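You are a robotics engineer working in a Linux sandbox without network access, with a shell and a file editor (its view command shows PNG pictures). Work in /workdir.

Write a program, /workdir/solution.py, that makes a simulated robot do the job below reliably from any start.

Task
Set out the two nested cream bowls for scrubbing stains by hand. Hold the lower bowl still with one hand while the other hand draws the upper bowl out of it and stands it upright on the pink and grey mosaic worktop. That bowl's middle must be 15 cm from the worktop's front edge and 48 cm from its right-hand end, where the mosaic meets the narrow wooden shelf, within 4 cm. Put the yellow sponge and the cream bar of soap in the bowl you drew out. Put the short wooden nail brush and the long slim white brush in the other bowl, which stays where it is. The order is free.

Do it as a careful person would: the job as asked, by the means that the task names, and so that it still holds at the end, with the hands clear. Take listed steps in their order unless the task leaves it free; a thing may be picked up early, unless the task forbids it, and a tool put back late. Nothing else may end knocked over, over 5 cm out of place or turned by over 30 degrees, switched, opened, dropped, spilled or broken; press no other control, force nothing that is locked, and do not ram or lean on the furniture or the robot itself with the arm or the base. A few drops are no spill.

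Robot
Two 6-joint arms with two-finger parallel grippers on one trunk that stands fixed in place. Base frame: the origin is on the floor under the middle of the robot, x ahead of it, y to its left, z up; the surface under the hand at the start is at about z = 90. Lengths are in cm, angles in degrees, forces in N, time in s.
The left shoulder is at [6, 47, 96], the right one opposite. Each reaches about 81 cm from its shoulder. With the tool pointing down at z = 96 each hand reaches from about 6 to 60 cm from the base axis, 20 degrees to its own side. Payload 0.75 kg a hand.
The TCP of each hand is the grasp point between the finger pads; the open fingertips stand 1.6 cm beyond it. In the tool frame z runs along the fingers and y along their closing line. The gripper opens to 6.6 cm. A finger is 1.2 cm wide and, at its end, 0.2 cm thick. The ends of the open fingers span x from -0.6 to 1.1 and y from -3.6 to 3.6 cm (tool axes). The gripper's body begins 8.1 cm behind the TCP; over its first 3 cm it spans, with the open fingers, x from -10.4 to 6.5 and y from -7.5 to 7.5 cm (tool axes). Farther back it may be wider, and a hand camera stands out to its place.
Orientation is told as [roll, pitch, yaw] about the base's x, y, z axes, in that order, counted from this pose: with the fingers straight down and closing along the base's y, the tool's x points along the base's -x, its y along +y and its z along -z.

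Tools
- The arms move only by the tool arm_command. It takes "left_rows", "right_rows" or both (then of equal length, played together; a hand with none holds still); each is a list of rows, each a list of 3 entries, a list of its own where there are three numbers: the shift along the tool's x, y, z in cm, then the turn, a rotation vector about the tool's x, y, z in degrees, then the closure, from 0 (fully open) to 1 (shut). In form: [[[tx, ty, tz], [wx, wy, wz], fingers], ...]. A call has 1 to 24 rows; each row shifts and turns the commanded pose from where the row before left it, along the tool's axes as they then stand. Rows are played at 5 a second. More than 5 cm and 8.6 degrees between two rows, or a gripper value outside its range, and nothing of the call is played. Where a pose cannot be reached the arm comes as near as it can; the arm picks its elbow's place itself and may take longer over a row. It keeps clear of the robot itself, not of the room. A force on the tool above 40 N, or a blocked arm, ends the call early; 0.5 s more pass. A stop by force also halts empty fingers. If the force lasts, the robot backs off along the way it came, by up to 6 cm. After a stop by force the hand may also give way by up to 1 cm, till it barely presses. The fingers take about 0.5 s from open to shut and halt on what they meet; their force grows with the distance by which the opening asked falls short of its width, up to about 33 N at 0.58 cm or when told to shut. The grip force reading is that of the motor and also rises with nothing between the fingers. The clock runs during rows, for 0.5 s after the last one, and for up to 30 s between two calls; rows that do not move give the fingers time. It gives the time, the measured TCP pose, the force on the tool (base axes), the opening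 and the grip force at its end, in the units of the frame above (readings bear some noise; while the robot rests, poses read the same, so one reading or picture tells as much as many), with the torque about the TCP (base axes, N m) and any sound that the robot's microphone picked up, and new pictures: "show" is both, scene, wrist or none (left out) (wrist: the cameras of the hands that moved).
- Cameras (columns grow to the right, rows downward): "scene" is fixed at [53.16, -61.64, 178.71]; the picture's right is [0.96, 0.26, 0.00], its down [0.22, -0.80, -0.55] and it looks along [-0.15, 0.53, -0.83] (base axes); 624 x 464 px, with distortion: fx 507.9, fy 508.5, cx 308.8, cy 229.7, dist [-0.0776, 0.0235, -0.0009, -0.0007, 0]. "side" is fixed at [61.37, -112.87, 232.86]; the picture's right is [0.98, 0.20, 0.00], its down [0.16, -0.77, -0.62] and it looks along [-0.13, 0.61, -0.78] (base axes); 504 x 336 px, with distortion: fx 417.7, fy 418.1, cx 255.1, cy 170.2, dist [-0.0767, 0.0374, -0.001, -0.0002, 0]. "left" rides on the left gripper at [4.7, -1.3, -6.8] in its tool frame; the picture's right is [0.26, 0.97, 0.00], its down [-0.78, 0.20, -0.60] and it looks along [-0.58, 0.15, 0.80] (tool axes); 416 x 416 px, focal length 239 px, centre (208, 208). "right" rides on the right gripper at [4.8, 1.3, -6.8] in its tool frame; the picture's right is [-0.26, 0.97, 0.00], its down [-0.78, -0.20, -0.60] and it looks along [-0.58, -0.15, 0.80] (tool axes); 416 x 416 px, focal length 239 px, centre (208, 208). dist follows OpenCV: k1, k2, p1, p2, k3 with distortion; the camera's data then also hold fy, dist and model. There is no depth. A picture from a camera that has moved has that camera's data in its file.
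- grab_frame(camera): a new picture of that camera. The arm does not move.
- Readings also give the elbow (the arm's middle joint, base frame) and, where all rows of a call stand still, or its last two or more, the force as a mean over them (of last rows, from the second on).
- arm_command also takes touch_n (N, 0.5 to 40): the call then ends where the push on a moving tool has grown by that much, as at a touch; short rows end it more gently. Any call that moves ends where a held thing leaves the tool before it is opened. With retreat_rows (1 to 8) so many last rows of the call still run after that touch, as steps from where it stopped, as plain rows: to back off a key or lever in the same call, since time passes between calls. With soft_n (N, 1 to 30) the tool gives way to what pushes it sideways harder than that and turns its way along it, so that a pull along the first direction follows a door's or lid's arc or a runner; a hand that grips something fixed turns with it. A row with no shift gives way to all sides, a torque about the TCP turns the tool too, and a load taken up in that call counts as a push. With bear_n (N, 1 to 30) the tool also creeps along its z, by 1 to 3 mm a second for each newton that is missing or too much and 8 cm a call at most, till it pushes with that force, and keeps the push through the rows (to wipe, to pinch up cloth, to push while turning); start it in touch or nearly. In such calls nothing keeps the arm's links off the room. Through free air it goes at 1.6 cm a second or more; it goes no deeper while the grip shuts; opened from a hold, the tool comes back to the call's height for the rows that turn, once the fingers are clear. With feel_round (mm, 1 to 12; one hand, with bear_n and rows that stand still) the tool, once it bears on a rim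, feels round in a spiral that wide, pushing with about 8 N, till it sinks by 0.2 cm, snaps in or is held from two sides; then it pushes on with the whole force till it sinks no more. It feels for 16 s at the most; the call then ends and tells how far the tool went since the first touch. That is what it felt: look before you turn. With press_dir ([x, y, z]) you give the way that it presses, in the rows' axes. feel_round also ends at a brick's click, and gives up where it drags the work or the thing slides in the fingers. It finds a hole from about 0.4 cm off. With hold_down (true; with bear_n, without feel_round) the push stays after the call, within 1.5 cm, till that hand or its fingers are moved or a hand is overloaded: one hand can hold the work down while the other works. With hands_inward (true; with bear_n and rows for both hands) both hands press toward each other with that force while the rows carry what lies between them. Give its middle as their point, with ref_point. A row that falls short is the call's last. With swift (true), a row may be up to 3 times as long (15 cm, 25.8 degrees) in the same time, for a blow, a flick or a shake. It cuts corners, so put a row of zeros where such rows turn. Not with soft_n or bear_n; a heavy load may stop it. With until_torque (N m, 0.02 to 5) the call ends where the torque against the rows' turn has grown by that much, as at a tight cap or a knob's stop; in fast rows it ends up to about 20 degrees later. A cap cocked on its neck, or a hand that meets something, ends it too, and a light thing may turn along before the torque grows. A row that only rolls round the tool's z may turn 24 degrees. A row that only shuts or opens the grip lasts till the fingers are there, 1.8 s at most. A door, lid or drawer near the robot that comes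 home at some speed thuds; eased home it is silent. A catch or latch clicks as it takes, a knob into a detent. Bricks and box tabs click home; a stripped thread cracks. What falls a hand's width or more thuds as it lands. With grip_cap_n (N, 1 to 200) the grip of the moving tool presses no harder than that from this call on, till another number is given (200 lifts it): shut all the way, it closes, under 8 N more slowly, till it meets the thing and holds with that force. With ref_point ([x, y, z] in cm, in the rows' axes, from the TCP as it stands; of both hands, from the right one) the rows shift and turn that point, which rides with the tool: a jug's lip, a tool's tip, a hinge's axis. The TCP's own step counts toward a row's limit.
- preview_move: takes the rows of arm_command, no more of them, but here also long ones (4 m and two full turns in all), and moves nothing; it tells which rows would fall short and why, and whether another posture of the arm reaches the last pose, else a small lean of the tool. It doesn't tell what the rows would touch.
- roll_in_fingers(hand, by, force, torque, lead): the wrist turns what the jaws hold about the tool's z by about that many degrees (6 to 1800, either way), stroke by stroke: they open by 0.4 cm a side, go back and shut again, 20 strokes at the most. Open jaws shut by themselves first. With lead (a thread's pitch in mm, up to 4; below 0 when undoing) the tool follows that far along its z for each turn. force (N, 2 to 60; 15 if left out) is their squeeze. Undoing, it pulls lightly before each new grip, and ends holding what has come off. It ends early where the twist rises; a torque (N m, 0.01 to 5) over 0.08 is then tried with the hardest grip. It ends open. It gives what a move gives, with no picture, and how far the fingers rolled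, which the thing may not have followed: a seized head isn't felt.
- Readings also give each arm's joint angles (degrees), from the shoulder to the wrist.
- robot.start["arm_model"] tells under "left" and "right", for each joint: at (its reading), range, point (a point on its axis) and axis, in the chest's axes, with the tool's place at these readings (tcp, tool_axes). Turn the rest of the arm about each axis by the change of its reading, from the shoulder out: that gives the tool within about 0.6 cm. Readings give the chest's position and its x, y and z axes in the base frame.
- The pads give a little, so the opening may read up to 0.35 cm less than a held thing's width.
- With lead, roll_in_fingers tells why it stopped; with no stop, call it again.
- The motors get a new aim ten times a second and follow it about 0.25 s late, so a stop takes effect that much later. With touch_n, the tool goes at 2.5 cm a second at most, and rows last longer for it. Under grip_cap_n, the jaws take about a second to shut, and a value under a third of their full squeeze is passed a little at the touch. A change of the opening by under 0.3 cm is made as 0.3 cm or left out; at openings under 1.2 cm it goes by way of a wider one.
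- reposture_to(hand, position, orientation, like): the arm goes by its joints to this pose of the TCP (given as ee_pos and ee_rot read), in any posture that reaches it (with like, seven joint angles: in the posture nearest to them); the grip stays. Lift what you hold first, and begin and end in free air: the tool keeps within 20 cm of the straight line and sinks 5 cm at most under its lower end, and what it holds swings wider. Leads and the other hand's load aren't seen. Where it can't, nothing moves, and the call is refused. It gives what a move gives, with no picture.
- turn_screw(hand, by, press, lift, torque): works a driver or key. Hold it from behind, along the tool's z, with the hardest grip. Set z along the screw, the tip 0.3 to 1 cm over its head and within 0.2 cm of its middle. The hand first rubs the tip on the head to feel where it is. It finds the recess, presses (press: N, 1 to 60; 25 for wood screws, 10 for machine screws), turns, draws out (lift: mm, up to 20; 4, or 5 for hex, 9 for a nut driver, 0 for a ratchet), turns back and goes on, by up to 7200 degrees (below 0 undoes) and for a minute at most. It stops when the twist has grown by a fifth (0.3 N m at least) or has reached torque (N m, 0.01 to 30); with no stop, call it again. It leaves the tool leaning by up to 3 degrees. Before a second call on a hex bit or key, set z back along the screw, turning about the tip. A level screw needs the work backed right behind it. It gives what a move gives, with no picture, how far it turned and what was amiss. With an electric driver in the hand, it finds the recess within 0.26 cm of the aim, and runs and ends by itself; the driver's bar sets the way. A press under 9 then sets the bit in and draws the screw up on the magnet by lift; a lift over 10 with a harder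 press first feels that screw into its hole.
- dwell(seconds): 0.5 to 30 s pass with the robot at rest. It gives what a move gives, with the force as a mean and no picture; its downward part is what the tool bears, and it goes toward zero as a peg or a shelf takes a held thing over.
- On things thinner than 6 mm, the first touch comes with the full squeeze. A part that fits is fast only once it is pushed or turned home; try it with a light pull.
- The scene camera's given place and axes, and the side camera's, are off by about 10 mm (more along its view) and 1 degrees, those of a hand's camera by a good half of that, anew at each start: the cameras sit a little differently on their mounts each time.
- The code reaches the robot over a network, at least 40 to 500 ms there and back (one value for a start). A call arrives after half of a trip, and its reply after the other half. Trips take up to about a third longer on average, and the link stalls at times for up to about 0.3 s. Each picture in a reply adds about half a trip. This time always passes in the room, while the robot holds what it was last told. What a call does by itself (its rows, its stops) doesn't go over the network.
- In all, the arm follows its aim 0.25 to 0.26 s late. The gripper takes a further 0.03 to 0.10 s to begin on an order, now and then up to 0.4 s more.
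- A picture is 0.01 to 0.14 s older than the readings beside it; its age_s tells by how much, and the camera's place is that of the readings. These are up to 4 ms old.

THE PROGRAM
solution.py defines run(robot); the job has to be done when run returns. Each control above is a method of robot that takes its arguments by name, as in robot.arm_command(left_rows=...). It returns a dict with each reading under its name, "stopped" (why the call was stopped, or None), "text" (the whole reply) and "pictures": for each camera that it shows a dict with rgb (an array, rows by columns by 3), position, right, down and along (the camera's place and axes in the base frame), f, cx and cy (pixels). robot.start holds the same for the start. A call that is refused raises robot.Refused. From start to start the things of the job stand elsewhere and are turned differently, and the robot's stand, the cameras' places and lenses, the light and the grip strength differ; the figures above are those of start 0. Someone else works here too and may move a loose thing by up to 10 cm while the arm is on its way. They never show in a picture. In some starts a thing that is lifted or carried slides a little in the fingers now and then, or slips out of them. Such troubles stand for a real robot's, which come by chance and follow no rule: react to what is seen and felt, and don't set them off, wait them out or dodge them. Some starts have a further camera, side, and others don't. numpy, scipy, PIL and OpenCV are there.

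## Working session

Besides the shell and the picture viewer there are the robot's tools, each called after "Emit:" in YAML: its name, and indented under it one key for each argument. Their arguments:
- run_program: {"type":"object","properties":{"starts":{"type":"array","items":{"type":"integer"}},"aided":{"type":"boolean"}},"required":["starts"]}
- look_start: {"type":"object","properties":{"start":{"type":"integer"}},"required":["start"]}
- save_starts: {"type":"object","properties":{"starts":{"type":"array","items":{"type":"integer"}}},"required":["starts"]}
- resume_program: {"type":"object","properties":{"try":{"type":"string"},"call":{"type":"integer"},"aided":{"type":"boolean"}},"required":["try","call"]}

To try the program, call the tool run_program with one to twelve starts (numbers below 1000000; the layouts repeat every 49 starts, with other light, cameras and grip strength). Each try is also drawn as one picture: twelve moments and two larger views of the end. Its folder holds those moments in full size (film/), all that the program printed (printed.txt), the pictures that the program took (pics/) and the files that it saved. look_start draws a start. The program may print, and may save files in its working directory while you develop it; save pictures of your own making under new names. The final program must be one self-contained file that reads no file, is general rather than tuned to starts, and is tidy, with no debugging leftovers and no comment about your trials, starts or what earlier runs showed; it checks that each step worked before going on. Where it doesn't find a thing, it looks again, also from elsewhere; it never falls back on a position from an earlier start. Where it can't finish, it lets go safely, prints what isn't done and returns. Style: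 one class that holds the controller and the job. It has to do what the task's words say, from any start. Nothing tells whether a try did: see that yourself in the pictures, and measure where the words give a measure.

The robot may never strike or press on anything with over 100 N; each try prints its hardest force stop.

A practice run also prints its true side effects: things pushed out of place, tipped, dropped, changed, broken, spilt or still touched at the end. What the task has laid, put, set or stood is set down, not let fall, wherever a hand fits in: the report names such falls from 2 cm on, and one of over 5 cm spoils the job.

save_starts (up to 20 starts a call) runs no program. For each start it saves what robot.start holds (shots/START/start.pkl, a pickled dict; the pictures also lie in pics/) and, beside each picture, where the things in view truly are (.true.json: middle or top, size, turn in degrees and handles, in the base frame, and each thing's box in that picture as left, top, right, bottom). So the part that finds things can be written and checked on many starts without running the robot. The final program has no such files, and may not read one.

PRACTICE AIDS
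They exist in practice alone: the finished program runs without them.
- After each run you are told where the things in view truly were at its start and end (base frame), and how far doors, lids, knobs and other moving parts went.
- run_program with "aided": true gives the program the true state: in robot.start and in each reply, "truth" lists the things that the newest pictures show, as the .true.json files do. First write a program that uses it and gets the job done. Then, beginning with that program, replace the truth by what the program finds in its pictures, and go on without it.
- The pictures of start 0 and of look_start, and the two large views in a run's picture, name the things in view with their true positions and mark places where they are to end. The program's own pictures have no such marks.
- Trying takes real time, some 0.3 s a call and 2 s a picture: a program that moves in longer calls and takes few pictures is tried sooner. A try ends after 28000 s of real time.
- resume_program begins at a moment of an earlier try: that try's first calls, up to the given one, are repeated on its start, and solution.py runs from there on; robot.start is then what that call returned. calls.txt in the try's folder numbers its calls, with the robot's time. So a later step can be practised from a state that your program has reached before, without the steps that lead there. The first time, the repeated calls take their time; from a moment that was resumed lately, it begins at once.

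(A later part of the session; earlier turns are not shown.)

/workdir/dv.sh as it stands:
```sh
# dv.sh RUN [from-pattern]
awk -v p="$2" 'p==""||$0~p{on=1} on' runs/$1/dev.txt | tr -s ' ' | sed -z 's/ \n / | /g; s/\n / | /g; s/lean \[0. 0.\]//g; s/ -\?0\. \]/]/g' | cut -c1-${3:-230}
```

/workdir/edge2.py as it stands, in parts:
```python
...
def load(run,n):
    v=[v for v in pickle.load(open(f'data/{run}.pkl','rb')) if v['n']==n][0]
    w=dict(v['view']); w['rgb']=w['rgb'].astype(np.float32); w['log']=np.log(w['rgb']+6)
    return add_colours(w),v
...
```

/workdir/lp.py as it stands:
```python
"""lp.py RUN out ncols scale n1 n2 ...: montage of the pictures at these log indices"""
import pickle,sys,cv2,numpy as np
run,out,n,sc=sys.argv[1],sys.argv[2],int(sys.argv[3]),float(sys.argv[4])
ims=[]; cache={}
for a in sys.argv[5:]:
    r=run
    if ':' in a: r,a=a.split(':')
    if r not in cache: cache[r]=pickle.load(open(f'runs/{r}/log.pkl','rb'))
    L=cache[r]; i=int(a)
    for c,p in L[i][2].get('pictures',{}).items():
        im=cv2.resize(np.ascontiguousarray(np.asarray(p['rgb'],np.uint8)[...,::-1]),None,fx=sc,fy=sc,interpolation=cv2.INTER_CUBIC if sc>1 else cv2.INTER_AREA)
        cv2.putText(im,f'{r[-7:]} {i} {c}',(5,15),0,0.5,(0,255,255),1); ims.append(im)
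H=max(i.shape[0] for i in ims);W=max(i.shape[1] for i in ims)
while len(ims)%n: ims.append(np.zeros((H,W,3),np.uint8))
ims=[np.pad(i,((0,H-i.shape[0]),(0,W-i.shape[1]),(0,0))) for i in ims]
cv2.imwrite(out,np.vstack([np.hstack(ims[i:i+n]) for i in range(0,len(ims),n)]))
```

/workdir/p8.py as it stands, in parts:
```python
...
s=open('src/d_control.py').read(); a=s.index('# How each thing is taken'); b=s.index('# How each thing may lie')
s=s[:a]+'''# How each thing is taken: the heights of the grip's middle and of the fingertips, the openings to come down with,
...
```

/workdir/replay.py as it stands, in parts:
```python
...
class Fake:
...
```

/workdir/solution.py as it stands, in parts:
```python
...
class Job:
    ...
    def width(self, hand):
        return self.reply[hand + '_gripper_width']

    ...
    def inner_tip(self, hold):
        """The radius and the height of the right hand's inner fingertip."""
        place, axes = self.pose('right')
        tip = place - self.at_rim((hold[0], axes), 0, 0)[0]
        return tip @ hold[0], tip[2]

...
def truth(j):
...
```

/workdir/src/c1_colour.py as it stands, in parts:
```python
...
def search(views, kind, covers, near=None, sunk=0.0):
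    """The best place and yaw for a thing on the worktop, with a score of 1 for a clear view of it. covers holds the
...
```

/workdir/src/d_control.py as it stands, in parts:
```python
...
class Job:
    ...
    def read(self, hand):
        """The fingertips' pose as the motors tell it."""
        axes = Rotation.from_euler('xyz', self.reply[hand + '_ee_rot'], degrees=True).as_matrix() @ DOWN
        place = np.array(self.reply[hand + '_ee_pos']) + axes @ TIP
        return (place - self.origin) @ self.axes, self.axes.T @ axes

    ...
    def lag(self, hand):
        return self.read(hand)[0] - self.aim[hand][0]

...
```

```bash
cd /workdir && cat > slips.py <<'E'
"""Where the hand was when a thing left it, relative to where it was gripped."""
import pickle,sys,glob,numpy as np
np.set_printoptions(precision=1,suppress=True,linewidth=200)
for f in sorted(glob.glob('runs/0[23]*/dev.txt')):
    t=open(f).read()
    if 'held thing left' not in t: continue
    L=pickle.load(open(f.replace('dev.txt','log.pkl'),'rb'))
    for i,(n,k,r) in enumerate(L):
        if 'held thing left' in r.get('text',''):
            h='left' if '(left hand)' in r['text'] else 'right'
            j=max(j for j in range(i) if 'grip_cap_n' in L[j][1])
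            d=np.array(r[h+'_ee_pos'])-L[j][2][h+'_ee_pos']
            print(f[5:-8],i,h,'calls since grip',i-j,'moved',d,'%.1fs'%(r['clock']-L[j][2]['clock']),'w0',L[j][2][h+'_gripper_width'],'cap',L[j][1]['grip_cap_n'],'rows',len(k[h+'_rows']),r['stopped'][:18])
E
python slips.py; sh dv.sh 033_start150 'take\|lay\|shut_on\|STOP' 230 | head -30;  sh dv.sh 033_start170 'take\|lay\|_bowl \|STOP' 200 | cut -c1-200| head -40
```

```text
020_start12 82 left calls since grip 1 moved [-0.1  0.1  5.7] 2.4s w0 4.55 cap 12 rows 8 stopped in row 6 (
021_start20 76 left calls since grip 1 moved [-0.1  0.1  5. ] 2.2s w0 4.73 cap 12 rows 8 stopped in row 5 (
021_start22 83 left calls since grip 1 moved [0.1 0.1 5.9] 2.4s w0 4.55 cap 12 rows 8 stopped in row 6 (
022_start20 88 left calls since grip 1 moved [0.3 0.9 4.8] 2.2s w0 4.69 cap 12 rows 8 stopped in row 5 (
024_start17 80 left calls since grip 1 moved [ 0.  -0.1  8.5] 3.1s w0 4.55 cap 12 rows 8 stopped in row 8 (
024_start37 152 right calls since grip 1 moved [-0.4 -3.   4.3] 2.5s w0 3.6 cap 10 rows 11 stopped in row 6 (
024_start7 164 right calls since grip 1 moved [-0.  -0.   6.5] 3.0s w0 3.54 cap 10 rows 10 stopped in row 6 (
025_start61 230 right calls since grip 1 moved [-1.6  0.6  8.2] 2.8s w0 1.21 cap 15 rows 9 stopped in row 8 (
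025_start70 83 left calls since grip 2 moved [-7.7 -8.9  9. ] 5.0s w0 4.56 cap 12 rows 11 stopped in row 7 (
026_start136 80 left calls since grip 1 moved [-0.3  0.1  8. ] 2.9s w0 4.71 cap 12 rows 8 stopped in row 7 (
026_start98 152 right calls since grip 1 moved [ 0.  -0.2  8.1] 2.6s w0 3.53 cap 10 rows 9 stopped in row 8 (
028_start68 149 right calls since grip 1 moved [0.  0.  8.3] 2.8s w0 3.54 cap 10 rows 9 stopped in row 8 (
028_start68 181 right calls since grip 1 moved [ 0.7 -1.4  9.2] 3.7s w0 3.38 cap 10 rows 10 stopped in row 10 
028_start81 156 right calls since grip 1 moved [-0.9 -2.   4.8] 2.2s w0 3.61 cap 10 rows 9 stopped in row 6 (
031_start63 154 right calls since grip 1 moved [-4.  -1.9  9.1] 3.8s w0 3.72 cap 10 rows 11 stopped in row 10 
031_start68 201 right calls since grip 1 moved [-0.4 -0.3  4.1] 2.1s w0 1.2 cap 15 rows 9 stopped in row 5 (
032_start165 147 right calls since grip 2 moved [0.1 0.2 9.6] 4.5s w0 3.6 cap 10 rows 9 stopped in row 1 (
033_start150 83 left calls since grip 1 moved [-0.  -0.   6.4] 2.5s w0 4.73 cap 12 rows 9 stopped in row 6 (
033_start150 101 left calls since grip 1 moved [ 0.1 -0.   8.2] 2.9s w0 4.7 cap 12 rows 9 stopped in row 8 (
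033_start184 156 right calls since grip 1 moved [-1.  -7.2 11.5] 4.2s w0 3.6 cap 10 rows 14 stopped in row 14 
82 112s shut_on left soap True l [13.96 62.59 0.56] lag [-0.14 -0.03 0.08] w 4.73 | soap true [14.1 62.7 1. ] t0 err [ 0.09 -0.04] 0
82 112s feels_right left soap True l [13.96 62.59 0.56] lag [-0.14 -0.03 0.08] w 4.73 | soap true [14.1 62.7 1. ] t0 err [ 0.09 -0.04] 0
84 116s let_go left l [13.9 62.53 6.97] lag [0. 0. 0.] w 6.61
84 116s take left soap False l [13.9 62.53 6.97] lag [0. 0. 0.] w 6.61 | soap true [14.1 62.4 1. ] t0 err [ 0.1 -0.26 6.3 ] 1 | s lower 1.26 | f lower n4 0.80 | s upper 1.32 | f upper n4 0.71 | s spong 1.59 | f spong n4 0.97 | s s
91 121s review | lower true [15.3 29.6 3.4] t0 err [-0.02 -0.06]  | sponge true [28. 46.5 1.4] t0 err [ 0.06 0.08] -0 | soap true [14.1 62.4 1. ] t0 err [ 0.07 -0.09] -0 | nail brush true [18.3 15.9 1.7] t0 err [-0.06 -0.1] -0 | w
93 128s watch soap True | soap true [14.1 62.4 1. ] t0 err [ 0.06 -0.04] -0 | f soap n1 0.98
96 132s watch soap True | soap true [14.1 62.4 1. ] t0 err [0.08 0.01] 1
100 138s shut_on left soap True l [14.02 62.34 0.7 ] lag [-0.02 0.07 0.22] w 4.70 | soap true [14.1 62.4 1. ] t0 err [0.08 0.01] 1
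100 138s feels_right left soap True l [14.02 62.34 0.7 ] lag [-0.02 0.07 0.22] w 4.70 | soap true [14.1 62.4 1. ] t0 err [0.08 0.01] 1
102 143s let_go left l [14.13 62.31 8.88] lag [0.01 0.] w 6.58
102 143s take left soap False l [14.13 62.31 8.88] lag [0.01 0.] w 6.58 | soap true [13.7 63.2 1. ] t0 err [-0.06 0.94 8.21] 11 | s lower 1.29 | f lower n4 0.75 | s upper 1.29 | f upper n4 0.68 | s spong 1.59 | f spong n4 0.97 | s
108 147s review | lower true [15.3 29.6 3.4] t0 err [-0.04 -0.11]  | sponge true [28. 46.5 1.4] t0 err [ 0.06 0.07] -0 | soap true [13.7 63.2 1. ] t0 err [ 0.08 -0.06] -0 | nail brush true [18.3 15.9 1.7] t0 err [-0.05 -0.11] -1 |
110 154s watch soap True | soap true [13.7 63.2 1. ] t0 err [ 0.07 -0.02] -1 | f soap n1 0.99
113 157s watch soap True | soap true [13.7 63.2 1. ] t0 err [0.17 0.01] -0
117 164s shut_on left soap True l [13.49 62.96 0.49] lag [ 0.02 -0.03 0.1 ] w 4.73 | soap true [13.7 63.1 1. ] t0 err [ 0.14 -0.08] -0
117 164s feels_right left soap True l [13.49 62.96 0.49] lag [ 0.02 -0.03 0.1 ] w 4.73 | soap true [13.7 63.1 1. ] t0 err [ 0.14 -0.08] -0
118 166s take left soap True l [13.66 62.97 10.26] lag [ 0.09 -0.1 -0.21] w 4.73 | soap true [14. 63.1 10.8] t0 err [ 0.36 -0.05 -0.21] -0 | f upper n1 0.95
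120 169s watch_bowl upper bowl True l [13.6 47.59 10.66] lag [-0.23 -0.09 0.23] w 4.73 r [ 4.84 3.83 20.11] lag [-0.13 -0.19 0.16] w 6.61 | upper true [14. 48.1 3.4] t0 err [-0.19 -0.06] 
133 186s let_go left l [13.98 48.05 1.94] lag [ 0.25 -0.09 0.81] w 5.37
135 192s shut_on left soap False l [13.9 48.04 10.64] lag [0.09 0. 0.18] w 0.00 | soap true [14.1 48. 2.8] t2 err [ 0.08 0.08 -0.56] -0
136 194s let_go left l [13.89 48.06 10.63] lag [0.09 0.01 0.17] w 6.58
136 194s lay left soap upper bowl l [13.89 48.06 10.63] lag [0.09 0.01 0.17] w 6.58 | soap true [14.1 48. 2.8] t2 err [ 0.08 0.08 -0.56] -0 | upper true [14. 48.1 3.4] t0 err [-0.19 -0.06] 
137 194s note_arrival soap upper bowl | soap true [14.1 48. 2.8] t2 err [ 0.18 0.23 -0.09] 0 | upper true [14. 48.1 3.4] t0 err [-0.19 -0.06]  | s lower 1.22 | f lower n4 0.79 | s upper 1.29 | f upper n4 0.79 | s spong 1.61 | f sp
143 198s review | lower true [15.3 29.6 3.4] t0 err [-0.01 -0.12]  | sponge true [28. 46.5 1.4] t0 err [ 0.06 0.08] -0 | soap true [14.1 48. 2.8] t2 err [ 0.09 0.25 -0.09] 0 | nail brush true [18.3 15.9 1.7] t0 err [-0.05 -0.11] -
145 205s watch sponge True | sponge true [28. 46.5 1.4] t0 err [ 0.06 0.02] 1 | f spong n1 0.88
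148 208s watch sponge True | sponge true [28. 46.5 1.4] t0 err [ 0.09 -0.02] 1
154 218s shut_on left sponge True l [27.99 45.86 1.03] lag [0.2 0.17 0.68] w 4.99 | sponge true [28.1 46.4 1.5] t0 err [ 0.19 0.08 -0.1 ] 1
154 218s feels_right left sponge True l [27.99 45.86 1.03] lag [0.2 0.17 0.68] w 4.99 | sponge true [28.1 46.4 1.5] t0 err [ 0.19 0.08 -0.1 ] 1
155 221s take left sponge True l [28.88 52.42 10.41] lag [ 0.01 -0.28 -0.13] w 4.84 | sponge true [29.1 52.9 10.9] t0 err [ 0.15 0.18 -0.33] -2 | f upper n1 0.93
157 226s watch_bowl upper bowl True l [14.14 47.6 12.01] lag [ 0.01 -0.1 0.25] w 4.84 r [ 4.91 3.86 20.18] lag [-0.1 -0.12 0.16] w 6.61 | upper true [14. 48.1 3.4] t0 err [-0.1 0.01] 
15 26s watch_bowl lower bowl True l [ 7.82 58.18 20.91] lag [-0.15 0.24 0.07] w 6.60 r [15.59 17.13 13.32] lag [-0.04 0.04 0.12] w 1.44 | lower true [14.8 29. 3.4] t0 err [-0.05 0.04] 
18 30s watch_bowl lower bowl True l [ 7.8 58.18 20.93] lag [-0.17 0.24 0.09] w 6.60 r [14.82 19.76 7.66] lag [ 0.09 -0.12 0.5 ] w 1.44 | lower true [14.8 29. 3.4] t0 err [-0.05 0.09] 
26 39s watch_bowl lower bowl True l [ 7.79 58.19 20.97] lag [-0.18 0.25 0.13] w 6.60 r [14.65 21.27 6.93] lag [-0.22 0.13 -0.08] w 1.44 | lower true [14.8 29.4 3.4] t0 err [-0.05 0.04] 
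38 54s hold_lower_bowl True l [ 7.73 58.21 21.07] lag [-0.25 0.27 0.22] w 6.60 r [15.02 21.58 6.46] lag [0.4 0.23 1.58] w 1.55 | lower true [14.9 29.3 3.5] t2 err [-0.15 0.14 -0.1 ]  | upper true [15.
43 60s watch_bowl upper bowl True l [14.15 37.52 10.6 ] lag [-0.11 0.01 0.5 ] w 2.60 r [15.01 21.49 6.32] lag [0.39 0.14 1.45] w 1.54 | upper true [15. 29.6 6.5] t8 err [-0.22 -0.45 -0.6 ] 
55 77s grip_upper_bowl False l [14.4 36.13 7.77] lag [0.07 0.18 0.32] w 2.55 r [14.84 21.51 5.87] lag [0.23 0.16 0.99] w 1.51 | lower true [15.1 29.2 3.6] t4 err [-0.35 0.24 -0.2 ]  | upper true [14.9
56 78s let_go left l [14.4 36.13 7.74] lag [0.06 0.18 0.29] w 2.55
58 81s let_go right r [14.81 21.45 5.76] lag [0.19 0.11 0.88] w 1.51 | s lower 0.72 | f stack n4 0.57 | f lower n4 0.50 | s stack 0.86 | s spong 1.43 | f spong n4 0.88 | s soap 0.40 | f soap n4 0.79 |
65 90s review | lower true [15.2 28.5 3.4] t0 err [-0.09 0.3]  | sponge true [28. 46.5 1.4] t0 err [-0.01 0.06] 0 | soap true [ 7.4 63.2 1. ] t0 err [ 0.04 0.08] 0 | nail brush true [16.5 13.8 1.7] t0
68 99s watch_bowl lower bowl True l [ 7.59 57.88 21.2 ] lag [-0.21 0.01 0.27] w 6.55 r [19.53 17.53 13.43] lag [-0.32 -0.15 0.18] w 1.41 | lower true [15.2 28.5 3.4] t0 err [-0.12 0.08] 
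71 103s watch_bowl lower bowl True l [ 7.59 57.93 21.22] lag [-0.21 0.06 0.29] w 6.55 r [18.38 19.87 7.57] lag [ 0.19 -0.15 0.54] w 1.41 | lower true [15.2 28.5 3.4] t0 err [-0.14 0.1] 
79 112s watch_bowl lower bowl True l [ 7.56 57.98 21.27] lag [-0.24 0.1 0.34] w 6.55 r [17.77 21.08 6.96] lag [0.03 0.02 0.32] w 1.41 | lower true [15.1 28.9 3.4] t0 err [-0.11 0.03] 
84 118s hold_lower_bowl True l [ 7.55 58. 21.31] lag [-0.26 0.13 0.38] w 6.55 r [17.58 21.73 6.3 ] lag [-0.06 0.17 0.69] w 1.42 | lower true [15.1 28.9 3.4] t0 err [-0.11 0.03]  | upper true [15. 29.7
90 128s watch_bowl upper bowl True l [11.75 36.49 10.5 ] lag [-0.09 0.05 -0.07] w 2.55 r [17.54 21.74 6.2 ] lag [-0.1 0.18 0.59] w 1.45 | upper true [15. 29.6 6.2] t6 err [-0.01 -0.38 -0.3 ] 
104 147s grip_upper_bowl False l [12.09 35.73 8.01] lag [-0. -0.05 0.22] w 2.59 r [17.47 21.8 6.14] lag [-0.17 0.25 0.53] w 1.45 | lower true [15.1 28.8 3.4] t0 err [-0.11 0.13]  | upper true [15. 29.
105 149s let_go left l [12.09 35.71 8.06] lag [-0. -0.08 0.27] w 2.59
107 152s let_go right r [17.49 21.79 6.12] lag [-0.15 0.24 0.51] w 1.46 | s lower 0.71 | f stack n4 0.57 | f lower n4 0.48 | s stack 0.90 | s spong 1.44 | f spong n4 0.89 | s soap 0.35 | f soap n4 0.7
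114 162s review | lower true [15.3 28.6 3.4] t0 err [-0.06 0.29]  | sponge true [28. 46.5 1.4] t0 err [-0.04 0.07] 0 | soap true [ 7.4 63.2 1. ] t0 err [0.08 0.08] 0 | nail brush true [16.5 13.8 1.7] 
117 171s watch_bowl lower bowl True l [ 7.58 57.9 21.3 ] lag [-0.2 0.18 0.21] w 6.59 r [21.59 18.9 13.63] lag [-0.15 0.34 0.46] w 1.41 | lower true [15.3 28.6 3.4] t0 err [-0.11 0.08] 
121 176s watch_bowl lower bowl True l [ 7.55 57.93 21.36] lag [-0.23 0.21 0.27] w 6.59 r [19.86 20.75 7.68] lag [ 0.03 -0.07 0.24] w 1.41 | lower true [15.3 28.6 3.4] t0 err [-0.15 0.1] 
132 189s watch_bowl lower bowl True l [ 7.49 58.01 21.45] lag [-0.28 0.29 0.36] w 6.59 r [19.18 21.89 7.11] lag [-0.05 0.11 0.61] w 1.41 | lower true [15.2 28.7 3.4] t0 err [-0.13 0.08] 
138 197s hold_lower_bowl True l [ 7.49 58.02 21.5 ] lag [-0.29 0.3 0.41] w 6.59 r [18.94 22.02 6.33] lag [-0.01 -0.01 0.55] w 1.45 | lower true [15.2 28.7 3.4] t0 err [-0.13 0.08]  | upper true [15.1 
143 203s watch_bowl upper bowl True l [ 9.49 34.6 10.44] lag [ 0.01 -0.01 0.39] w 2.59 r [18.97 22.05 6.35] lag [0.02 0.02 0.57] w 1.42 | upper true [15.1 29.5 6.2] t6 err [-0.27 -0.63 -0.3 ] 
155 221s grip_upper_bowl False l [ 9.92 33.81 8. ] lag [ 0.07 -0.21 0.16] w 2.64 r [19.03 22.09 6.33] lag [0.08 0.06 0.55] w 1.44 | lower true [15.2 28.7 3.4] t0 err [-0.13 0.08]  | upper true [15. 29
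156 222s let_go left l [ 9.92 33.8 8.05] lag [ 0.07 -0.22 0.21] w 2.64
158 225s let_go right r [19.03 22.09 6.33] lag [0.08 0.06 0.55] w 1.44 | s lower 0.74 | f stack n4 0.82 | f lower n4 0.49 | s stack 0.87 | s spong 1.60 | f spong n4 0.89 | s soap 0.42 | f soap n4 0.76
165 234s review | lower true [15.2 28.7 3.4] t0 err [-0.23 0.22]  | sponge true [28. 46.5 1.4] t0 err [-0.02 0.06] 0 | soap true [ 7.4 63.2 1. ] t0 err [0.09 0.09] -1 | nail brush true [16.5 13.8 1.7]
168 243s watch_bowl lower bowl True l [ 7.71 58.07 21.34] lag [-0.14 0.34 0.18] w 6.60 r [21.24 18.55 13.38] lag [-0.19 -0.05 0.25] w 1.43 | lower true [15.2 28.7 3.4] t0 err [-0.18 0.11] 
172 248s watch_bowl lower bowl True l [ 7.7 58.11 21.37] lag [-0.15 0.38 0.21] w 6.60 r [19.69 20.87 7.57] lag [ 0.26 -0.08 -0.02] w 1.43 | lower true [15.2 28.7 3.4] t0 err [-0.18 0.11] 
180 258s watch_bowl lower bowl True l [ 7.67 58.15 21.42] lag [-0.18 0.42 0.26] w 6.60 r [19.11 22.02 6.87] lag [-0.02 0.2 -0.01] w 1.43 | lower true [15. 29. 3.4] t0 err [-0.09 0.09] 
193 273s hold_lower_bowl True l [ 7.61 58.2 21.52] lag [-0.23 0.47 0.36] w 6.60 r [19.08 22. 6.37] lag [ 0.07 -0.02 0.98] w 1.47 | lower true [14.9 28.9 3.4] t0 err [ 0.01 0.19]  | upper true [14.7 29
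198 281s watch_bowl upper bowl True l [ 8.47 33.9 10.47] lag [0.01 0.12 0.41] w 2.60 r [19.09 22.02 6.36] lag [0.08 0. 0.97] w 1.48 | upper true [14.7 29.2 5.9] t0 err [-0.1 -0.09] 
201 286s grip_upper_bowl True l [ 9.07 33.15 7.45] lag [0.08 0. 0.45] w 0.43 r [19.09 22.03 6.32] lag [0.08 0.01 0.93] w 1.46 | lower true [14.9 29. 3.4] t0 err [ 0.01 0.09]  | upper true [14.6 29.2 5
202 288s tip_upper_bowl l [ 8.94 33.47 8.04] lag [ 0.03 0.19 -0.43] w 0.41 r [19.02 22.05 6.1 ] lag [0.01 0.03 0.71] w 1.43 | lower true [14.9 29.1 3.4] t0 err [ 0.01 -0.01]  | upper true [14.7 29.6 7
208 296s pinch_lower_bowl True l [ 8.84 33.49 8.14] lag [-0.07 0.2 -0.33] w 0.41 r [18.27 23.23 5.85] lag [0.03 0.12 0.47] w 0.82 | lower true [14.8 29.1 3.4] t1 err [ 0.07 0.05]  | upper true [14.7 2
219 312s carry_bowl l [ 8. 52.41 5. ] lag [-0.23 -0.04 0.03] w 0.40 r [18.28 23.15 5.41] lag [0.04 0.04 0.02] w 0.64 | lower true [14.5 29.2 3.8] t7 err [ 0.37 -0.05 -0.4 ]  | upper true [13.6 48.7 3.
220 314s let_go left l [ 8.15 52.55 4.83] lag [-0.09 0.11 -0.14] w 2.60
222 317s let_go right r [18.18 23.27 5.47] lag [-0.06 0.15 0.09] w 1.67 | s lower 0.94 | f stack n4 0.38 | f lower n4 0.64 | s lower 0.94 | f lower n4 0.64 | s upper 1.03 | f upper n4 0.72 | s spong 1
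230 327s review | lower true [14.6 29.2 3.4] t0 err [ 0.08 -0.02]  | sponge true [28. 46.5 1.4] t0 err [ 0.01 0.08] -0 | soap true [ 7.4 63.2 1. ] t0 err [0.07 0.14] -1 | nail brush true [16.5 13.8 1.
232 335s watch soap True | soap true [ 7.4 63.2 1. ] t0 err [0.03 0.08] 0 | f soap n1 0.89awk: warning: escape sequence `\|' treated as plain `|'
awk: warning: escape sequence `\|' treated as plain `|'
```

```bash
cd /workdir && python rp2.py 033_start170 19-58 72-104 | cut -c1-190
```

```text
19 r r 7.79 true 7.70 z 7.16 lag out 0.20 z 0.11 w 1.44 | lower [14.8 29. 3.4] t0 upper rel out 0.00 z 5.90 t0 F [-12.2 -9.6 -0.9]
20 r r 7.70 true 7.61 z 7.37 lag out 0.21 z -0.07 w 1.44 | lower [14.8 29. 3.4] t0 upper rel out 0.00 z 5.90 t0 F [-9. -7.9 -2.4]
21 r r 6.95 true 6.96 z 7.72 lag out 0.45 z 0.15 w 1.41 | lower [14.9 29.1 3.4] t0 upper rel out -0.40 z 5.90 t0 F [-13.2 -12.4 -1.8]
22 r r 6.70 true 6.91 z 7.66 lag out 0.44 z 0.32 w 1.41 | lower [14.8 29.3 3.4] t0 upper rel out -0.40 z 5.90 t0 F [ 3.4 -2.7 7.2]
23 r r 6.62 true 6.93 z 7.52 lag out 0.35 z 0.34 w 1.41 | lower [14.8 29.4 3.4] t0 upper rel out -0.40 z 5.90 t0 F [-0.5 -4. 3.7]
24 r r 6.91 true 7.22 z 7.12 lag out -0.08 z 0.01 w 1.44 | lower [14.8 29.4 3.4] t0 upper rel out -0.40 z 5.90 t0 F [13.2 10.9 -1.8]
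25 r r 7.29 true 7.60 z 7.37 lag out -0.13 z -0.08 w 1.44 | lower [14.8 29.4 3.4] t0 upper rel out -0.40 z 5.90 t0 F [ 3.7 3.5 -7.3]
27 r r 7.56 true 7.51 z 7.37 lag out 0.15 z -0.00 w 1.44 | lower [14.8 29.4 3.4] t0 upper rel out -0.40 z 5.90 t0 F [-10.8 -9.1 0.1]
28 r r 7.30 true 7.25 z 7.32 lag out 0.16 z 0.01 w 1.44 | lower [14.8 29.4 3.4] t0 upper rel out -0.40 z 5.90 t0 F [-10.4 -9.3 -0.4]
29 r r 7.16 true 7.12 z 7.29 lag out 0.04 z 0.30 w 1.44 | lower [14.8 29.4 3.4] t0 upper rel out -0.40 z 5.90 t0 F [1.6 0.6 6.8]
30 r r 7.13 true 7.09 z 7.15 lag out -0.10 z 0.64 w 1.47 | lower [14.8 29.4 3.4] t0 upper rel out -0.40 z 5.90 t0 F [-0.9 -0.9 6.7]
31 r r 7.12 true 7.08 z 7.14 lag out -0.24 z 1.15 w 1.53 | lower [14.8 29.4 3.4] t0 upper rel out -0.40 z 5.90 t0 F [ 8. 1.6 13.9]
32 r r 7.51 true 7.26 z 6.96 lag out -0.03 z 0.82 w 1.51 | lower [14.8 29.2 3.6] t3 upper rel out -0.20 z 6.10 t3 F [ 0.8 0.3 -1.4]
33 r r 7.40 true 7.25 z 7.04 lag out 0.07 z 0.57 w 1.50 | lower [14.8 29.3 3.5] t2 upper rel out -0.30 z 6.00 t2 F [-1.6 0.5 -2.5]
34 r r 7.32 true 7.17 z 7.33 lag out 0.06 z 0.64 w 1.44 | lower [14.9 29.3 3.4] t0 upper rel out -0.40 z 5.90 t0 F [-10.8 -7.5 -4.7]
35 r r 7.33 true 7.19 z 7.36 lag out 0.07 z 0.73 w 1.44 | lower [14.9 29.3 3.4] t0 upper rel out -0.40 z 5.90 t0 F [1.4 1.8 4. ]
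36 r r 7.15 true 7.01 z 7.17 lag out -0.06 z 0.89 w 1.47 | lower [14.9 29.3 3.4] t0 upper rel out -0.40 z 5.90 t0 F [-3. -3.2 10. ]
37 r r 7.10 true 6.96 z 7.15 lag out -0.24 z 1.21 w 1.53 | lower [14.9 29.3 3.4] t0 upper rel out -0.40 z 5.90 t0 F [ 7.8 4.3 13.2]
38 r r 7.29 true 7.15 z 6.98 lag out -0.23 z 1.58 w 1.55 | lower [14.9 29.3 3.5] t2 upper rel out -0.30 z 6.20 t4 F [ 4.3 -0.9 14.7]
39 l r 7.34 true 7.09 z 6.92 lag out -0.19 z 1.53 w 1.54 | lower [14.9 29.2 3.5] t2 upper rel out -0.40 z 6.40 t6 F [ 5.2 0.5 15.6]
41 l r 7.38 true 7.13 z 6.86 lag out -0.15 z 1.47 w 1.53 | lower [14.9 29.2 3.6] t3 upper rel out -0.40 z 6.50 t8 F [ 4.2 0.2 15. ]
42 l r 7.39 true 7.14 z 6.84 lag out -0.14 z 1.45 w 1.54 | lower [14.9 29.2 3.6] t3 upper rel out -0.40 z 6.50 t8 F [ 3. -0.3 14.8]
44 l r 7.43 true 7.19 z 6.85 lag out -0.10 z 1.46 w 1.53 | lower [15. 29.2 3.6] t4 upper rel out -0.30 z 6.40 t7 F [ 2.8 -1.8 13.1]
45 l r 7.44 true 7.20 z 6.81 lag out -0.09 z 1.42 w 1.53 | lower [15. 29.2 3.6] t4 upper rel out -0.30 z 6.50 t8 F [ 3.4 -1.6 13.1]
46 l r 7.45 true 7.20 z 6.79 lag out -0.08 z 1.40 w 1.54 | lower [15. 29.2 3.6] t4 upper rel out -0.30 z 6.50 t8 F [ 1.7 -1.8 13.5]
47 l r 7.45 true 7.20 z 6.78 lag out -0.08 z 1.39 w 1.54 | lower [15. 29.2 3.6] t4 upper rel out -0.30 z 6.50 t8 F [ 1.2 -1.5 13.8]
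48 l r 7.41 true 7.26 z 6.65 lag out -0.11 z 1.26 w 1.54 | lower [15. 29.3 3.5] t3 upper rel out -0.50 z 6.40 t8 F [ 1.3 -1.8 11.5]
49 l r 7.43 true 7.28 z 6.62 lag out -0.10 z 1.23 w 1.52 | lower [15. 29.3 3.6] t3 upper rel out -0.50 z 6.50 t8 F [ 0.3 -1.5 11.7]
50 l r 7.43 true 7.18 z 6.60 lag out -0.10 z 1.21 w 1.52 | lower [15. 29.2 3.6] t3 upper rel out -0.60 z 6.50 t8 F [ 1. -2. 11.3]
51 l r 7.43 true 7.18 z 6.57 lag out -0.10 z 1.18 w 1.52 | lower [15. 29.2 3.6] t3 upper rel out -0.60 z 6.50 t9 F [ 0.2 -1.6 11.1]
52 l r 7.43 true 7.18 z 6.54 lag out -0.10 z 1.15 w 1.52 | lower [15. 29.2 3.6] t3 upper rel out -0.60 z 6.50 t9 F [-0.3 -2.5 10.3]
53 l r 7.45 true 7.20 z 6.37 lag out -0.09 z 0.99 w 1.50 | lower [15. 29.2 3.6] t4 upper rel out -0.60 z 6.50 t10 F [ 0.2 -0.7 8.6]
54 l r 7.33 true 7.09 z 6.43 lag out -0.18 z 1.03 w 1.56 | lower [15.1 29.2 3.6] t3 upper rel out -0.70 z 6.40 t10 F [1.1 0.6 9.8]
55 l r 7.37 true 7.13 z 6.37 lag out -0.16 z 0.99 w 1.51 | lower [15.1 29.2 3.6] t4 upper rel out -0.60 z 6.50 t11 F [-0.5 -0.3 9.7]
56 l r 7.40 true 7.16 z 6.31 lag out -0.13 z 0.93 w 1.51 | lower [15.1 29.2 3.6] t4 upper rel out -0.60 z 6.50 t11 F [ 0.1 -1. 8.5]
57 l r 7.42 true 7.17 z 6.28 lag out -0.12 z 0.90 w 1.51 | lower [15.1 29.2 3.6] t4 upper rel out -0.60 z 6.50 t11 F [-1. -0.9 8.3]
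58 r r 7.43 true 7.08 z 6.26 lag out -0.11 z 0.88 w 1.51 | lower [15.1 29.1 3.6] t4 upper rel out -0.70 z 6.60 t12 F [-1.2 -1.7 7.8]
72 r r 7.78 true 7.63 z 7.31 lag out 0.28 z 0.30 w 1.41 | lower [15.2 28.5 3.4] t0 upper rel out -0.79 z 6.20 t6 F [-11.2 -8.4 0.4]
73 r r 7.54 true 7.40 z 7.47 lag out 0.12 z 0.21 w 1.41 | lower [15.2 28.5 3.4] t0 upper rel out -0.79 z 6.20 t6 F [7.9 4.7 1.2]
74 r r 6.96 true 6.82 z 7.62 lag out 0.37 z 0.34 w 1.39 | lower [15.2 28.5 3.4] t0 upper rel out -0.79 z 6.20 t6 F [-15.2 -13.2 -1.8]
75 r r 6.92 true 6.78 z 7.58 lag out 0.58 z 0.43 w 1.38 | lower [15.2 28.5 3.4] t0 upper rel out -0.88 z 6.20 t6 F [-14.5 -13.5 -0.8]
76 r r 6.76 true 6.84 z 7.57 lag out 0.62 z 0.51 w 1.38 | lower [15.1 28.7 3.4] t0 upper rel out -0.79 z 6.20 t6 F [ 3.9 -3.8 6. ]
77 r r 6.61 true 6.88 z 7.32 lag out -0.11 z 0.38 w 1.41 | lower [15.1 28.9 3.4] t0 upper rel out -0.79 z 6.20 t6 F [6.9 5.5 2.2]
78 r r 7.43 true 7.70 z 7.41 lag out -0.01 z 0.32 w 1.41 | lower [15.1 28.9 3.4] t0 upper rel out -0.79 z 6.20 t6 F [-4. -1.2 -4. ]
80 r r 7.34 true 7.28 z 7.49 lag out 0.05 z 0.52 w 1.41 | lower [15.1 28.9 3.4] t0 upper rel out -0.79 z 6.20 t6 F [-9.3 -7.6 0.4]
81 r r 7.32 true 7.26 z 7.29 lag out 0.09 z 0.51 w 1.41 | lower [15.1 28.9 3.4] t0 upper rel out -0.79 z 6.20 t6 F [-13. -9.7 -0.7]
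82 r r 7.27 true 7.21 z 6.99 lag out 0.09 z 0.50 w 1.41 | lower [15.1 28.9 3.4] t0 upper rel out -0.79 z 6.20 t6 F [-2.2 -2.2 3.1]
83 r r 7.16 true 7.10 z 6.81 lag out -0.03 z 0.52 w 1.41 | lower [15.1 28.9 3.4] t0 upper rel out -0.79 z 6.20 t6 F [4. 1.8 6.4]
84 r r 7.13 true 7.06 z 6.78 lag out -0.18 z 0.69 w 1.42 | lower [15.1 28.9 3.4] t0 upper rel out -0.79 z 6.20 t6 F [1.1 1.7 4.8]
85 l r 7.11 true 7.05 z 6.72 lag out -0.19 z 0.63 w 1.44 | lower [15.1 28.9 3.4] t0 upper rel out -0.79 z 6.20 t6 F [-1.1 0.6 5.1]
87 l r 7.10 true 7.03 z 6.70 lag out -0.20 z 0.61 w 1.44 | lower [15.1 28.9 3.4] t0 upper rel out -0.69 z 6.20 t6 F [-0.2 0.7 4.4]
88 l r 7.09 true 7.03 z 6.70 lag out -0.21 z 0.60 w 1.45 | lower [15.1 28.9 3.4] t0 upper rel out -0.69 z 6.20 t6 F [-0.9 0.7 4.3]
89 l r 7.09 true 7.03 z 6.69 lag out -0.21 z 0.59 w 1.45 | lower [15.1 28.9 3.4] t0 upper rel out -0.69 z 6.20 t6 F [-1.1 -0.1 3.8]
91 l r 7.06 true 6.99 z 6.68 lag out -0.24 z 0.58 w 1.45 | lower [15.1 28.9 3.4] t0 upper rel out -0.69 z 6.20 t6 F [-2. -0.9 4.7]
92 l r 7.06 true 6.99 z 6.68 lag out -0.24 z 0.58 w 1.45 | lower [15.1 28.9 3.4] t0 upper rel out -0.69 z 6.20 t6 F [-0.7 -0.6 4. ]
93 l r 7.06 true 6.99 z 6.67 lag out -0.24 z 0.57 w 1.45 | lower [15.1 28.9 3.4] t0 upper rel out -0.69 z 6.20 t6 F [-0.9 0.9 4.4]
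94 l r 7.04 true 6.97 z 6.67 lag out -0.26 z 0.57 w 1.45 | lower [15.1 28.9 3.4] t0 upper rel out -0.69 z 6.20 t6 F [-2.3 0. 3.7]
95 l r 7.04 true 6.97 z 6.66 lag out -0.26 z 0.56 w 1.45 | lower [15.1 28.9 3.4] t0 upper rel out -0.69 z 6.20 t6 F [-3. -0.1 3.8]
96 l r 7.04 true 6.88 z 6.65 lag out -0.26 z 0.55 w 1.45 | lower [15.1 28.8 3.4] t0 upper rel out -0.79 z 6.20 t6 F [-1.4 0.4 3.7]
97 l r 7.04 true 6.88 z 6.64 lag out -0.26 z 0.54 w 1.45 | lower [15.1 28.8 3.4] t0 upper rel out -0.79 z 6.20 t6 F [-1.1 0.2 5.3]
98 l r 7.03 true 6.87 z 6.64 lag out -0.27 z 0.54 w 1.45 | lower [15.1 28.8 3.4] t0 upper rel out -0.79 z 6.20 t6 F [-1.3 -0.2 4. ]
99 l r 7.03 true 6.87 z 6.63 lag out -0.27 z 0.53 w 1.45 | lower [15.1 28.8 3.4] t0 upper rel out -0.79 z 6.20 t6 F [-0.7 0.9 4. ]
100 l r 7.03 true 6.87 z 6.63 lag out -0.27 z 0.53 w 1.45 | lower [15.1 28.8 3.4] t0 upper rel out -0.79 z 6.20 t6 F [-0.9 -0.8 4.2]
101 l r 7.02 true 6.86 z 6.63 lag out -0.28 z 0.53 w 1.45 | lower [15.1 28.8 3.4] t0 upper rel out -0.79 z 6.20 t6 F [-1.8 -0.1 3.3]
102 l r 7.02 true 6.86 z 6.63 lag out -0.28 z 0.53 w 1.45 | lower [15.1 28.8 3.4] t0 upper rel out -0.79 z 6.20 t6 F [-1.6 -0.6 3.6]
103 l r 7.01 true 6.95 z 6.63 lag out -0.29 z 0.53 w 1.45 | lower [15.1 28.9 3.4] t0 upper rel out -0.79 z 6.20 t6 F [-2.5 -0.8 3.9]
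104 l r 7.01 true 6.85 z 6.63 lag out -0.29 z 0.53 w 1.45 | lower [15.1 28.8 3.4] t0 upper rel out -0.79 z 6.20 t6 F [-2.1 -0.1 3.8]
```

```bash
cd /workdir && python lp.py 033_start170 v/a.png 4 1.0 18 26 43 71 79 90 121 132
```

```text
(no output)
```

View /workdir/v/a.png

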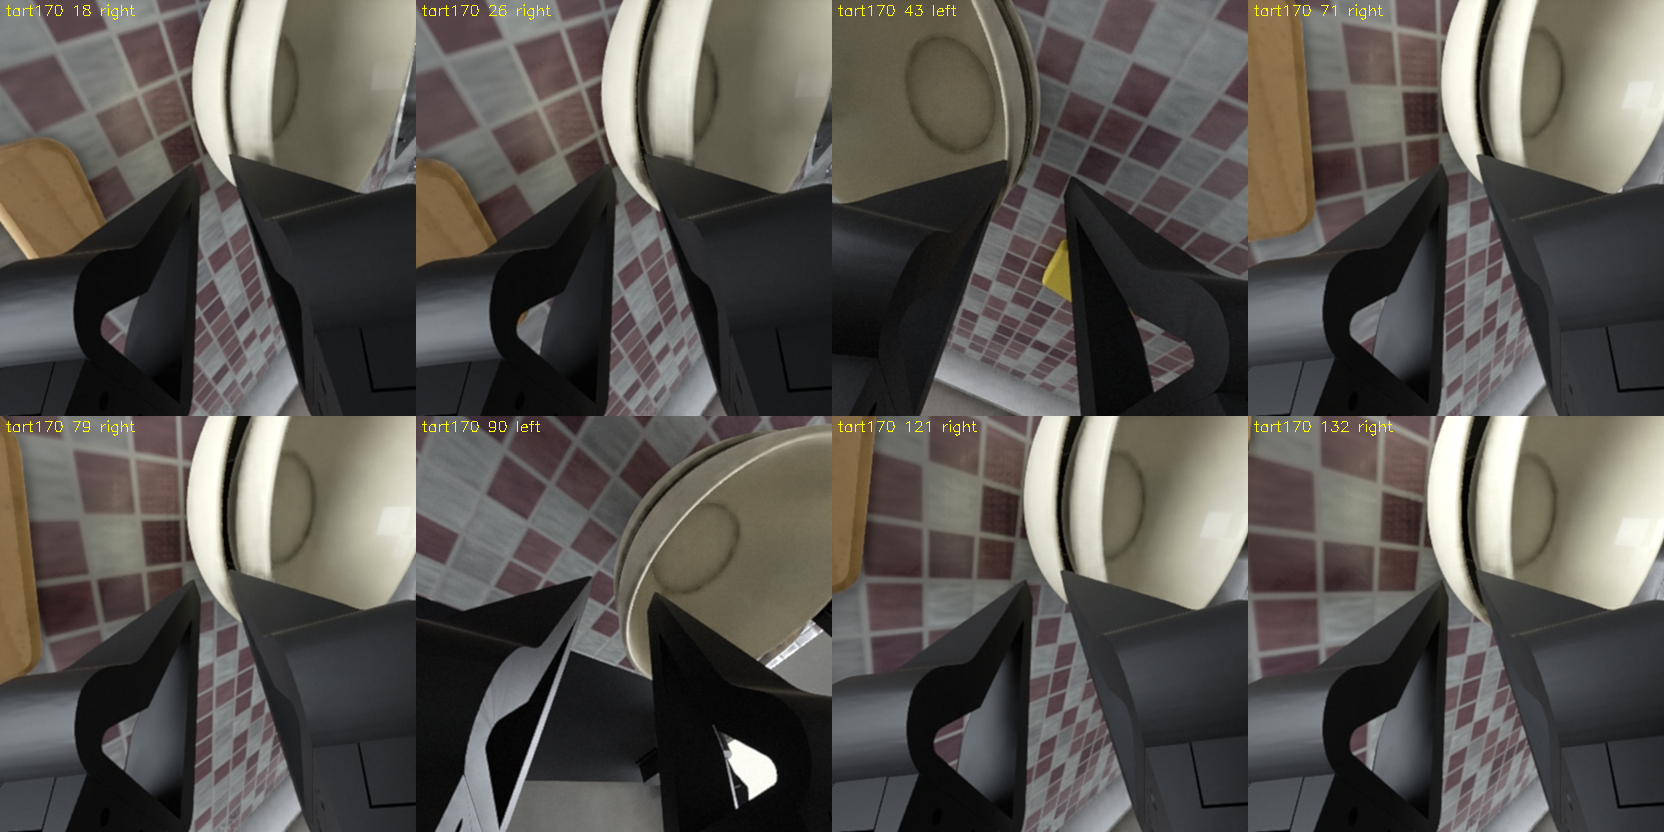

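```bash
cd /workdir && cat > rim1.py <<'E'
import glob,re,numpy as np
rows=[]
for f in sorted(glob.glob('runs/0*/dev.txt')):
    if int(f[5:8])<24: continue
    T=open(f).read().split('\n'); first=True; n=sum('hold_lower_bowl' in l for l in T)
    for i,l in enumerate(T):
        if 'hold_lower_bowl' in l and first:
            first=False
            m=re.search(r'r \[(.*?)\] lag \[(.*?)\] w (\S+)',l); p=np.array(m[1].split(),float); lag=np.array(m[2].split(),float)
            tl=[int(re.search(r' t(\d+) ',x)[1]) for x in T[i+1:i+3]]
            rows.append((f[5:-8],int(l.split()[0]),'True' in l,p[2]+0.47,lag[2],tl,n))
for r in rows:
    if r[1]>36 or r[4]>0.9 or max(r[5])>0 or r[6]>1: print(r)
a=np.array([(r[1],r[3],r[4]) for r in rows]); print(len(rows)); print(np.percentile(a,[0,5,25,50,75,95,100],axis=0))
E
python rim1.py
```

```text
('024_start19', 39, True, np.float64(6.71), np.float64(0.27), [0, 0], 1)
('024_start3', 44, True, np.float64(6.859999999999999), np.float64(0.55), [0, 0], 1)
('024_start6', 31, True, np.float64(6.989999999999999), np.float64(0.71), [0, 0], 2)
('025_start57', 36, True, np.float64(6.92), np.float64(0.91), [0, 0], 1)
('025_start60', 33, True, np.float64(6.95), np.float64(1.12), [0, 0], 1)
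('025_start61', 34, True, np.float64(7.0), np.float64(0.84), [1, 1], 2)
('025_start70', 34, True, np.float64(6.97), np.float64(0.91), [0, 0], 1)
('026_start100', 37, True, np.float64(6.9399999999999995), np.float64(0.47), [0, 0], 1)
('026_start126', 39, True, np.float64(6.83), np.float64(0.62), [0, 0], 1)
('026_start136', 36, True, np.float64(7.0), np.float64(1.03), [0, 0], 1)
('027_start103', 34, True, np.float64(7.02), np.float64(1.17), [0, 0], 1)
('027_start112', 56, True, np.float64(7.02), np.float64(1.18), [0, 0], 1)
('027_start120', 31, True, np.float64(7.029999999999999), np.float64(0.89), [0, 0], 2)
('027_start127', 39, True, np.float64(6.75), np.float64(0.59), [0, 0], 1)
('027_start76', 43, True, np.float64(6.779999999999999), np.float64(0.38), [0, 0], 1)
('028_start102', 36, True, np.float64(6.9399999999999995), np.float64(0.76), [0, 2], 4)
('028_start120', 34, True, np.float64(6.89), np.float64(0.7), [0, 2], 2)
('028_start133', 49, True, np.float64(6.95), np.float64(1.02), [0, 1], 3)
('028_start54', 33, True, np.float64(6.9799999999999995), np.float64(0.78), [1, 1], 1)
('028_start81', 41, True, np.float64(7.0), np.float64(0.4), [0, 0], 1)
('029_start102', 37, True, np.float64(6.8999999999999995), np.float64(0.55), [0, 0], 1)
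('029_start133', 37, True, np.float64(6.81), np.float64(0.34), [0, 0], 1)
('029_start84', 34, True, np.float64(6.92), np.float64(0.98), [0, 0], 1)
('030_start112', 40, True, np.float64(6.84), np.float64(0.5), [0, 0], 2)
('030_start133', 49, True, np.float64(6.93), np.float64(0.6), [0, 0], 1)
('030_start76', 56, True, np.float64(6.79), np.float64(0.5), [0, 0], 1)
('032_start148', 36, True, np.float64(7.01), np.float64(1.11), [1, 1], 1)
('032_start153', 40, True, np.float64(6.9799999999999995), np.float64(0.88), [0, 0], 1)
('032_start154', 32, True, np.float64(6.9799999999999995), np.float64(1.07), [0, 0], 1)
('032_start157', 33, True, np.float64(6.72), np.float64(0.98), [0, 0], 1)
('032_start159', 35, True, np.float64(6.93), np.float64(1.13), [0, 0], 1)
('033_start109', 32, True, np.float64(6.88), np.float64(0.93), [0, 0], 1)
('033_start150', 32, True, np.float64(7.04), np.float64(1.07), [0, 0], 1)
('033_start159', 34, True, np.float64(6.819999999999999), np.float64(0.92), [0, 0], 1)
('033_start168', 39, True, np.float64(7.0), np.float64(0.97), [0, 0], 1)
('033_start170', 38, True, np.float64(6.93), np.float64(1.58), [2, 4], 4)
('033_start181', 34, True, np.float64(6.8999999999999995), np.float64(0.92), [1, 1], 1)
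('033_start184', 40, True, np.float64(6.819999999999999), np.float64(0.0), [0, 0], 1)
90
[[28.      6.67    0.    ]
 [31.      6.75    0.229 ]
 [33.      6.81    0.5   ]
 [34.      6.925   0.65  ]
 [36.      6.99    0.8475]
 [43.55    7.02    1.1155]
 [56.      7.04    1.58  ]]
```

```bash
cd /workdir && cat > rim2.py <<'E'
"""Each step of the first press on the rim, with the truth."""
import pickle,sys,io,contextlib,os,glob,numpy as np
from replay import Fake
from multiprocessing import Pool
def one(run):
    L=pickle.load(open(f'/workdir/runs/{run}/log.pkl','rb')); G={}; exec(open(f'/workdir/runs/{run}/solution.py').read(),G)
    F=Fake(L); J=G['Job']; old=J.play; out=[]; H={}
    op=J.press_on_rim; oa=J.at_rim
    def pr(s,hold):
        H['h']=hold; r=op(s,hold); raise SystemExit
    def ar(s,hold,radius,height):
        if radius: H['cmd']=radius,height
        return oa(s,hold,radius,height)
    def play(s,hand,*a,**k):
        r=old(s,hand,*a,**k)
        if 'h' in H:
            T=G['truth'](s); o=H['h'][0]; rad,z=s.inner_tip(H['h']); lo,up=T['lower bowl'],T['upper bowl']
            err=(s.things['lower bowl'][0]-lo[0])@o
            out.append([F.i,*H['cmd'],rad,rad+err,z,s.lag('right')[2],s.width('right'),s.reply['right_wrist_force'][2],lo[2],(up[0]-lo[0])@o,up[2]])
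        return r
    J.play=play; J.press_on_rim=pr; J.at_rim=ar; os.chdir('/tmp')
    try:
        with contextlib.redirect_stdout(io.StringIO()): G['run'](F)
    except BaseException as e: pass
    return run,np.array(out)
if __name__=='__main__':
    R=[f[5:-8] for f in sorted(glob.glob('runs/0*/dev.txt')) if int(f[5:8])>=25 and int(f[5:8])!=31]
    pickle.dump(dict(Pool(2).map(one,R,1)),open('/workdir/data/rim2.pkl','wb'))
E
export OMP_NUM_THREADS=1 OPENBLAS_NUM_THREADS=1; time timeout 570 python rim2.py
```

```text
real	6m45.605s
user	12m59.865s
sys	0m13.592s
```

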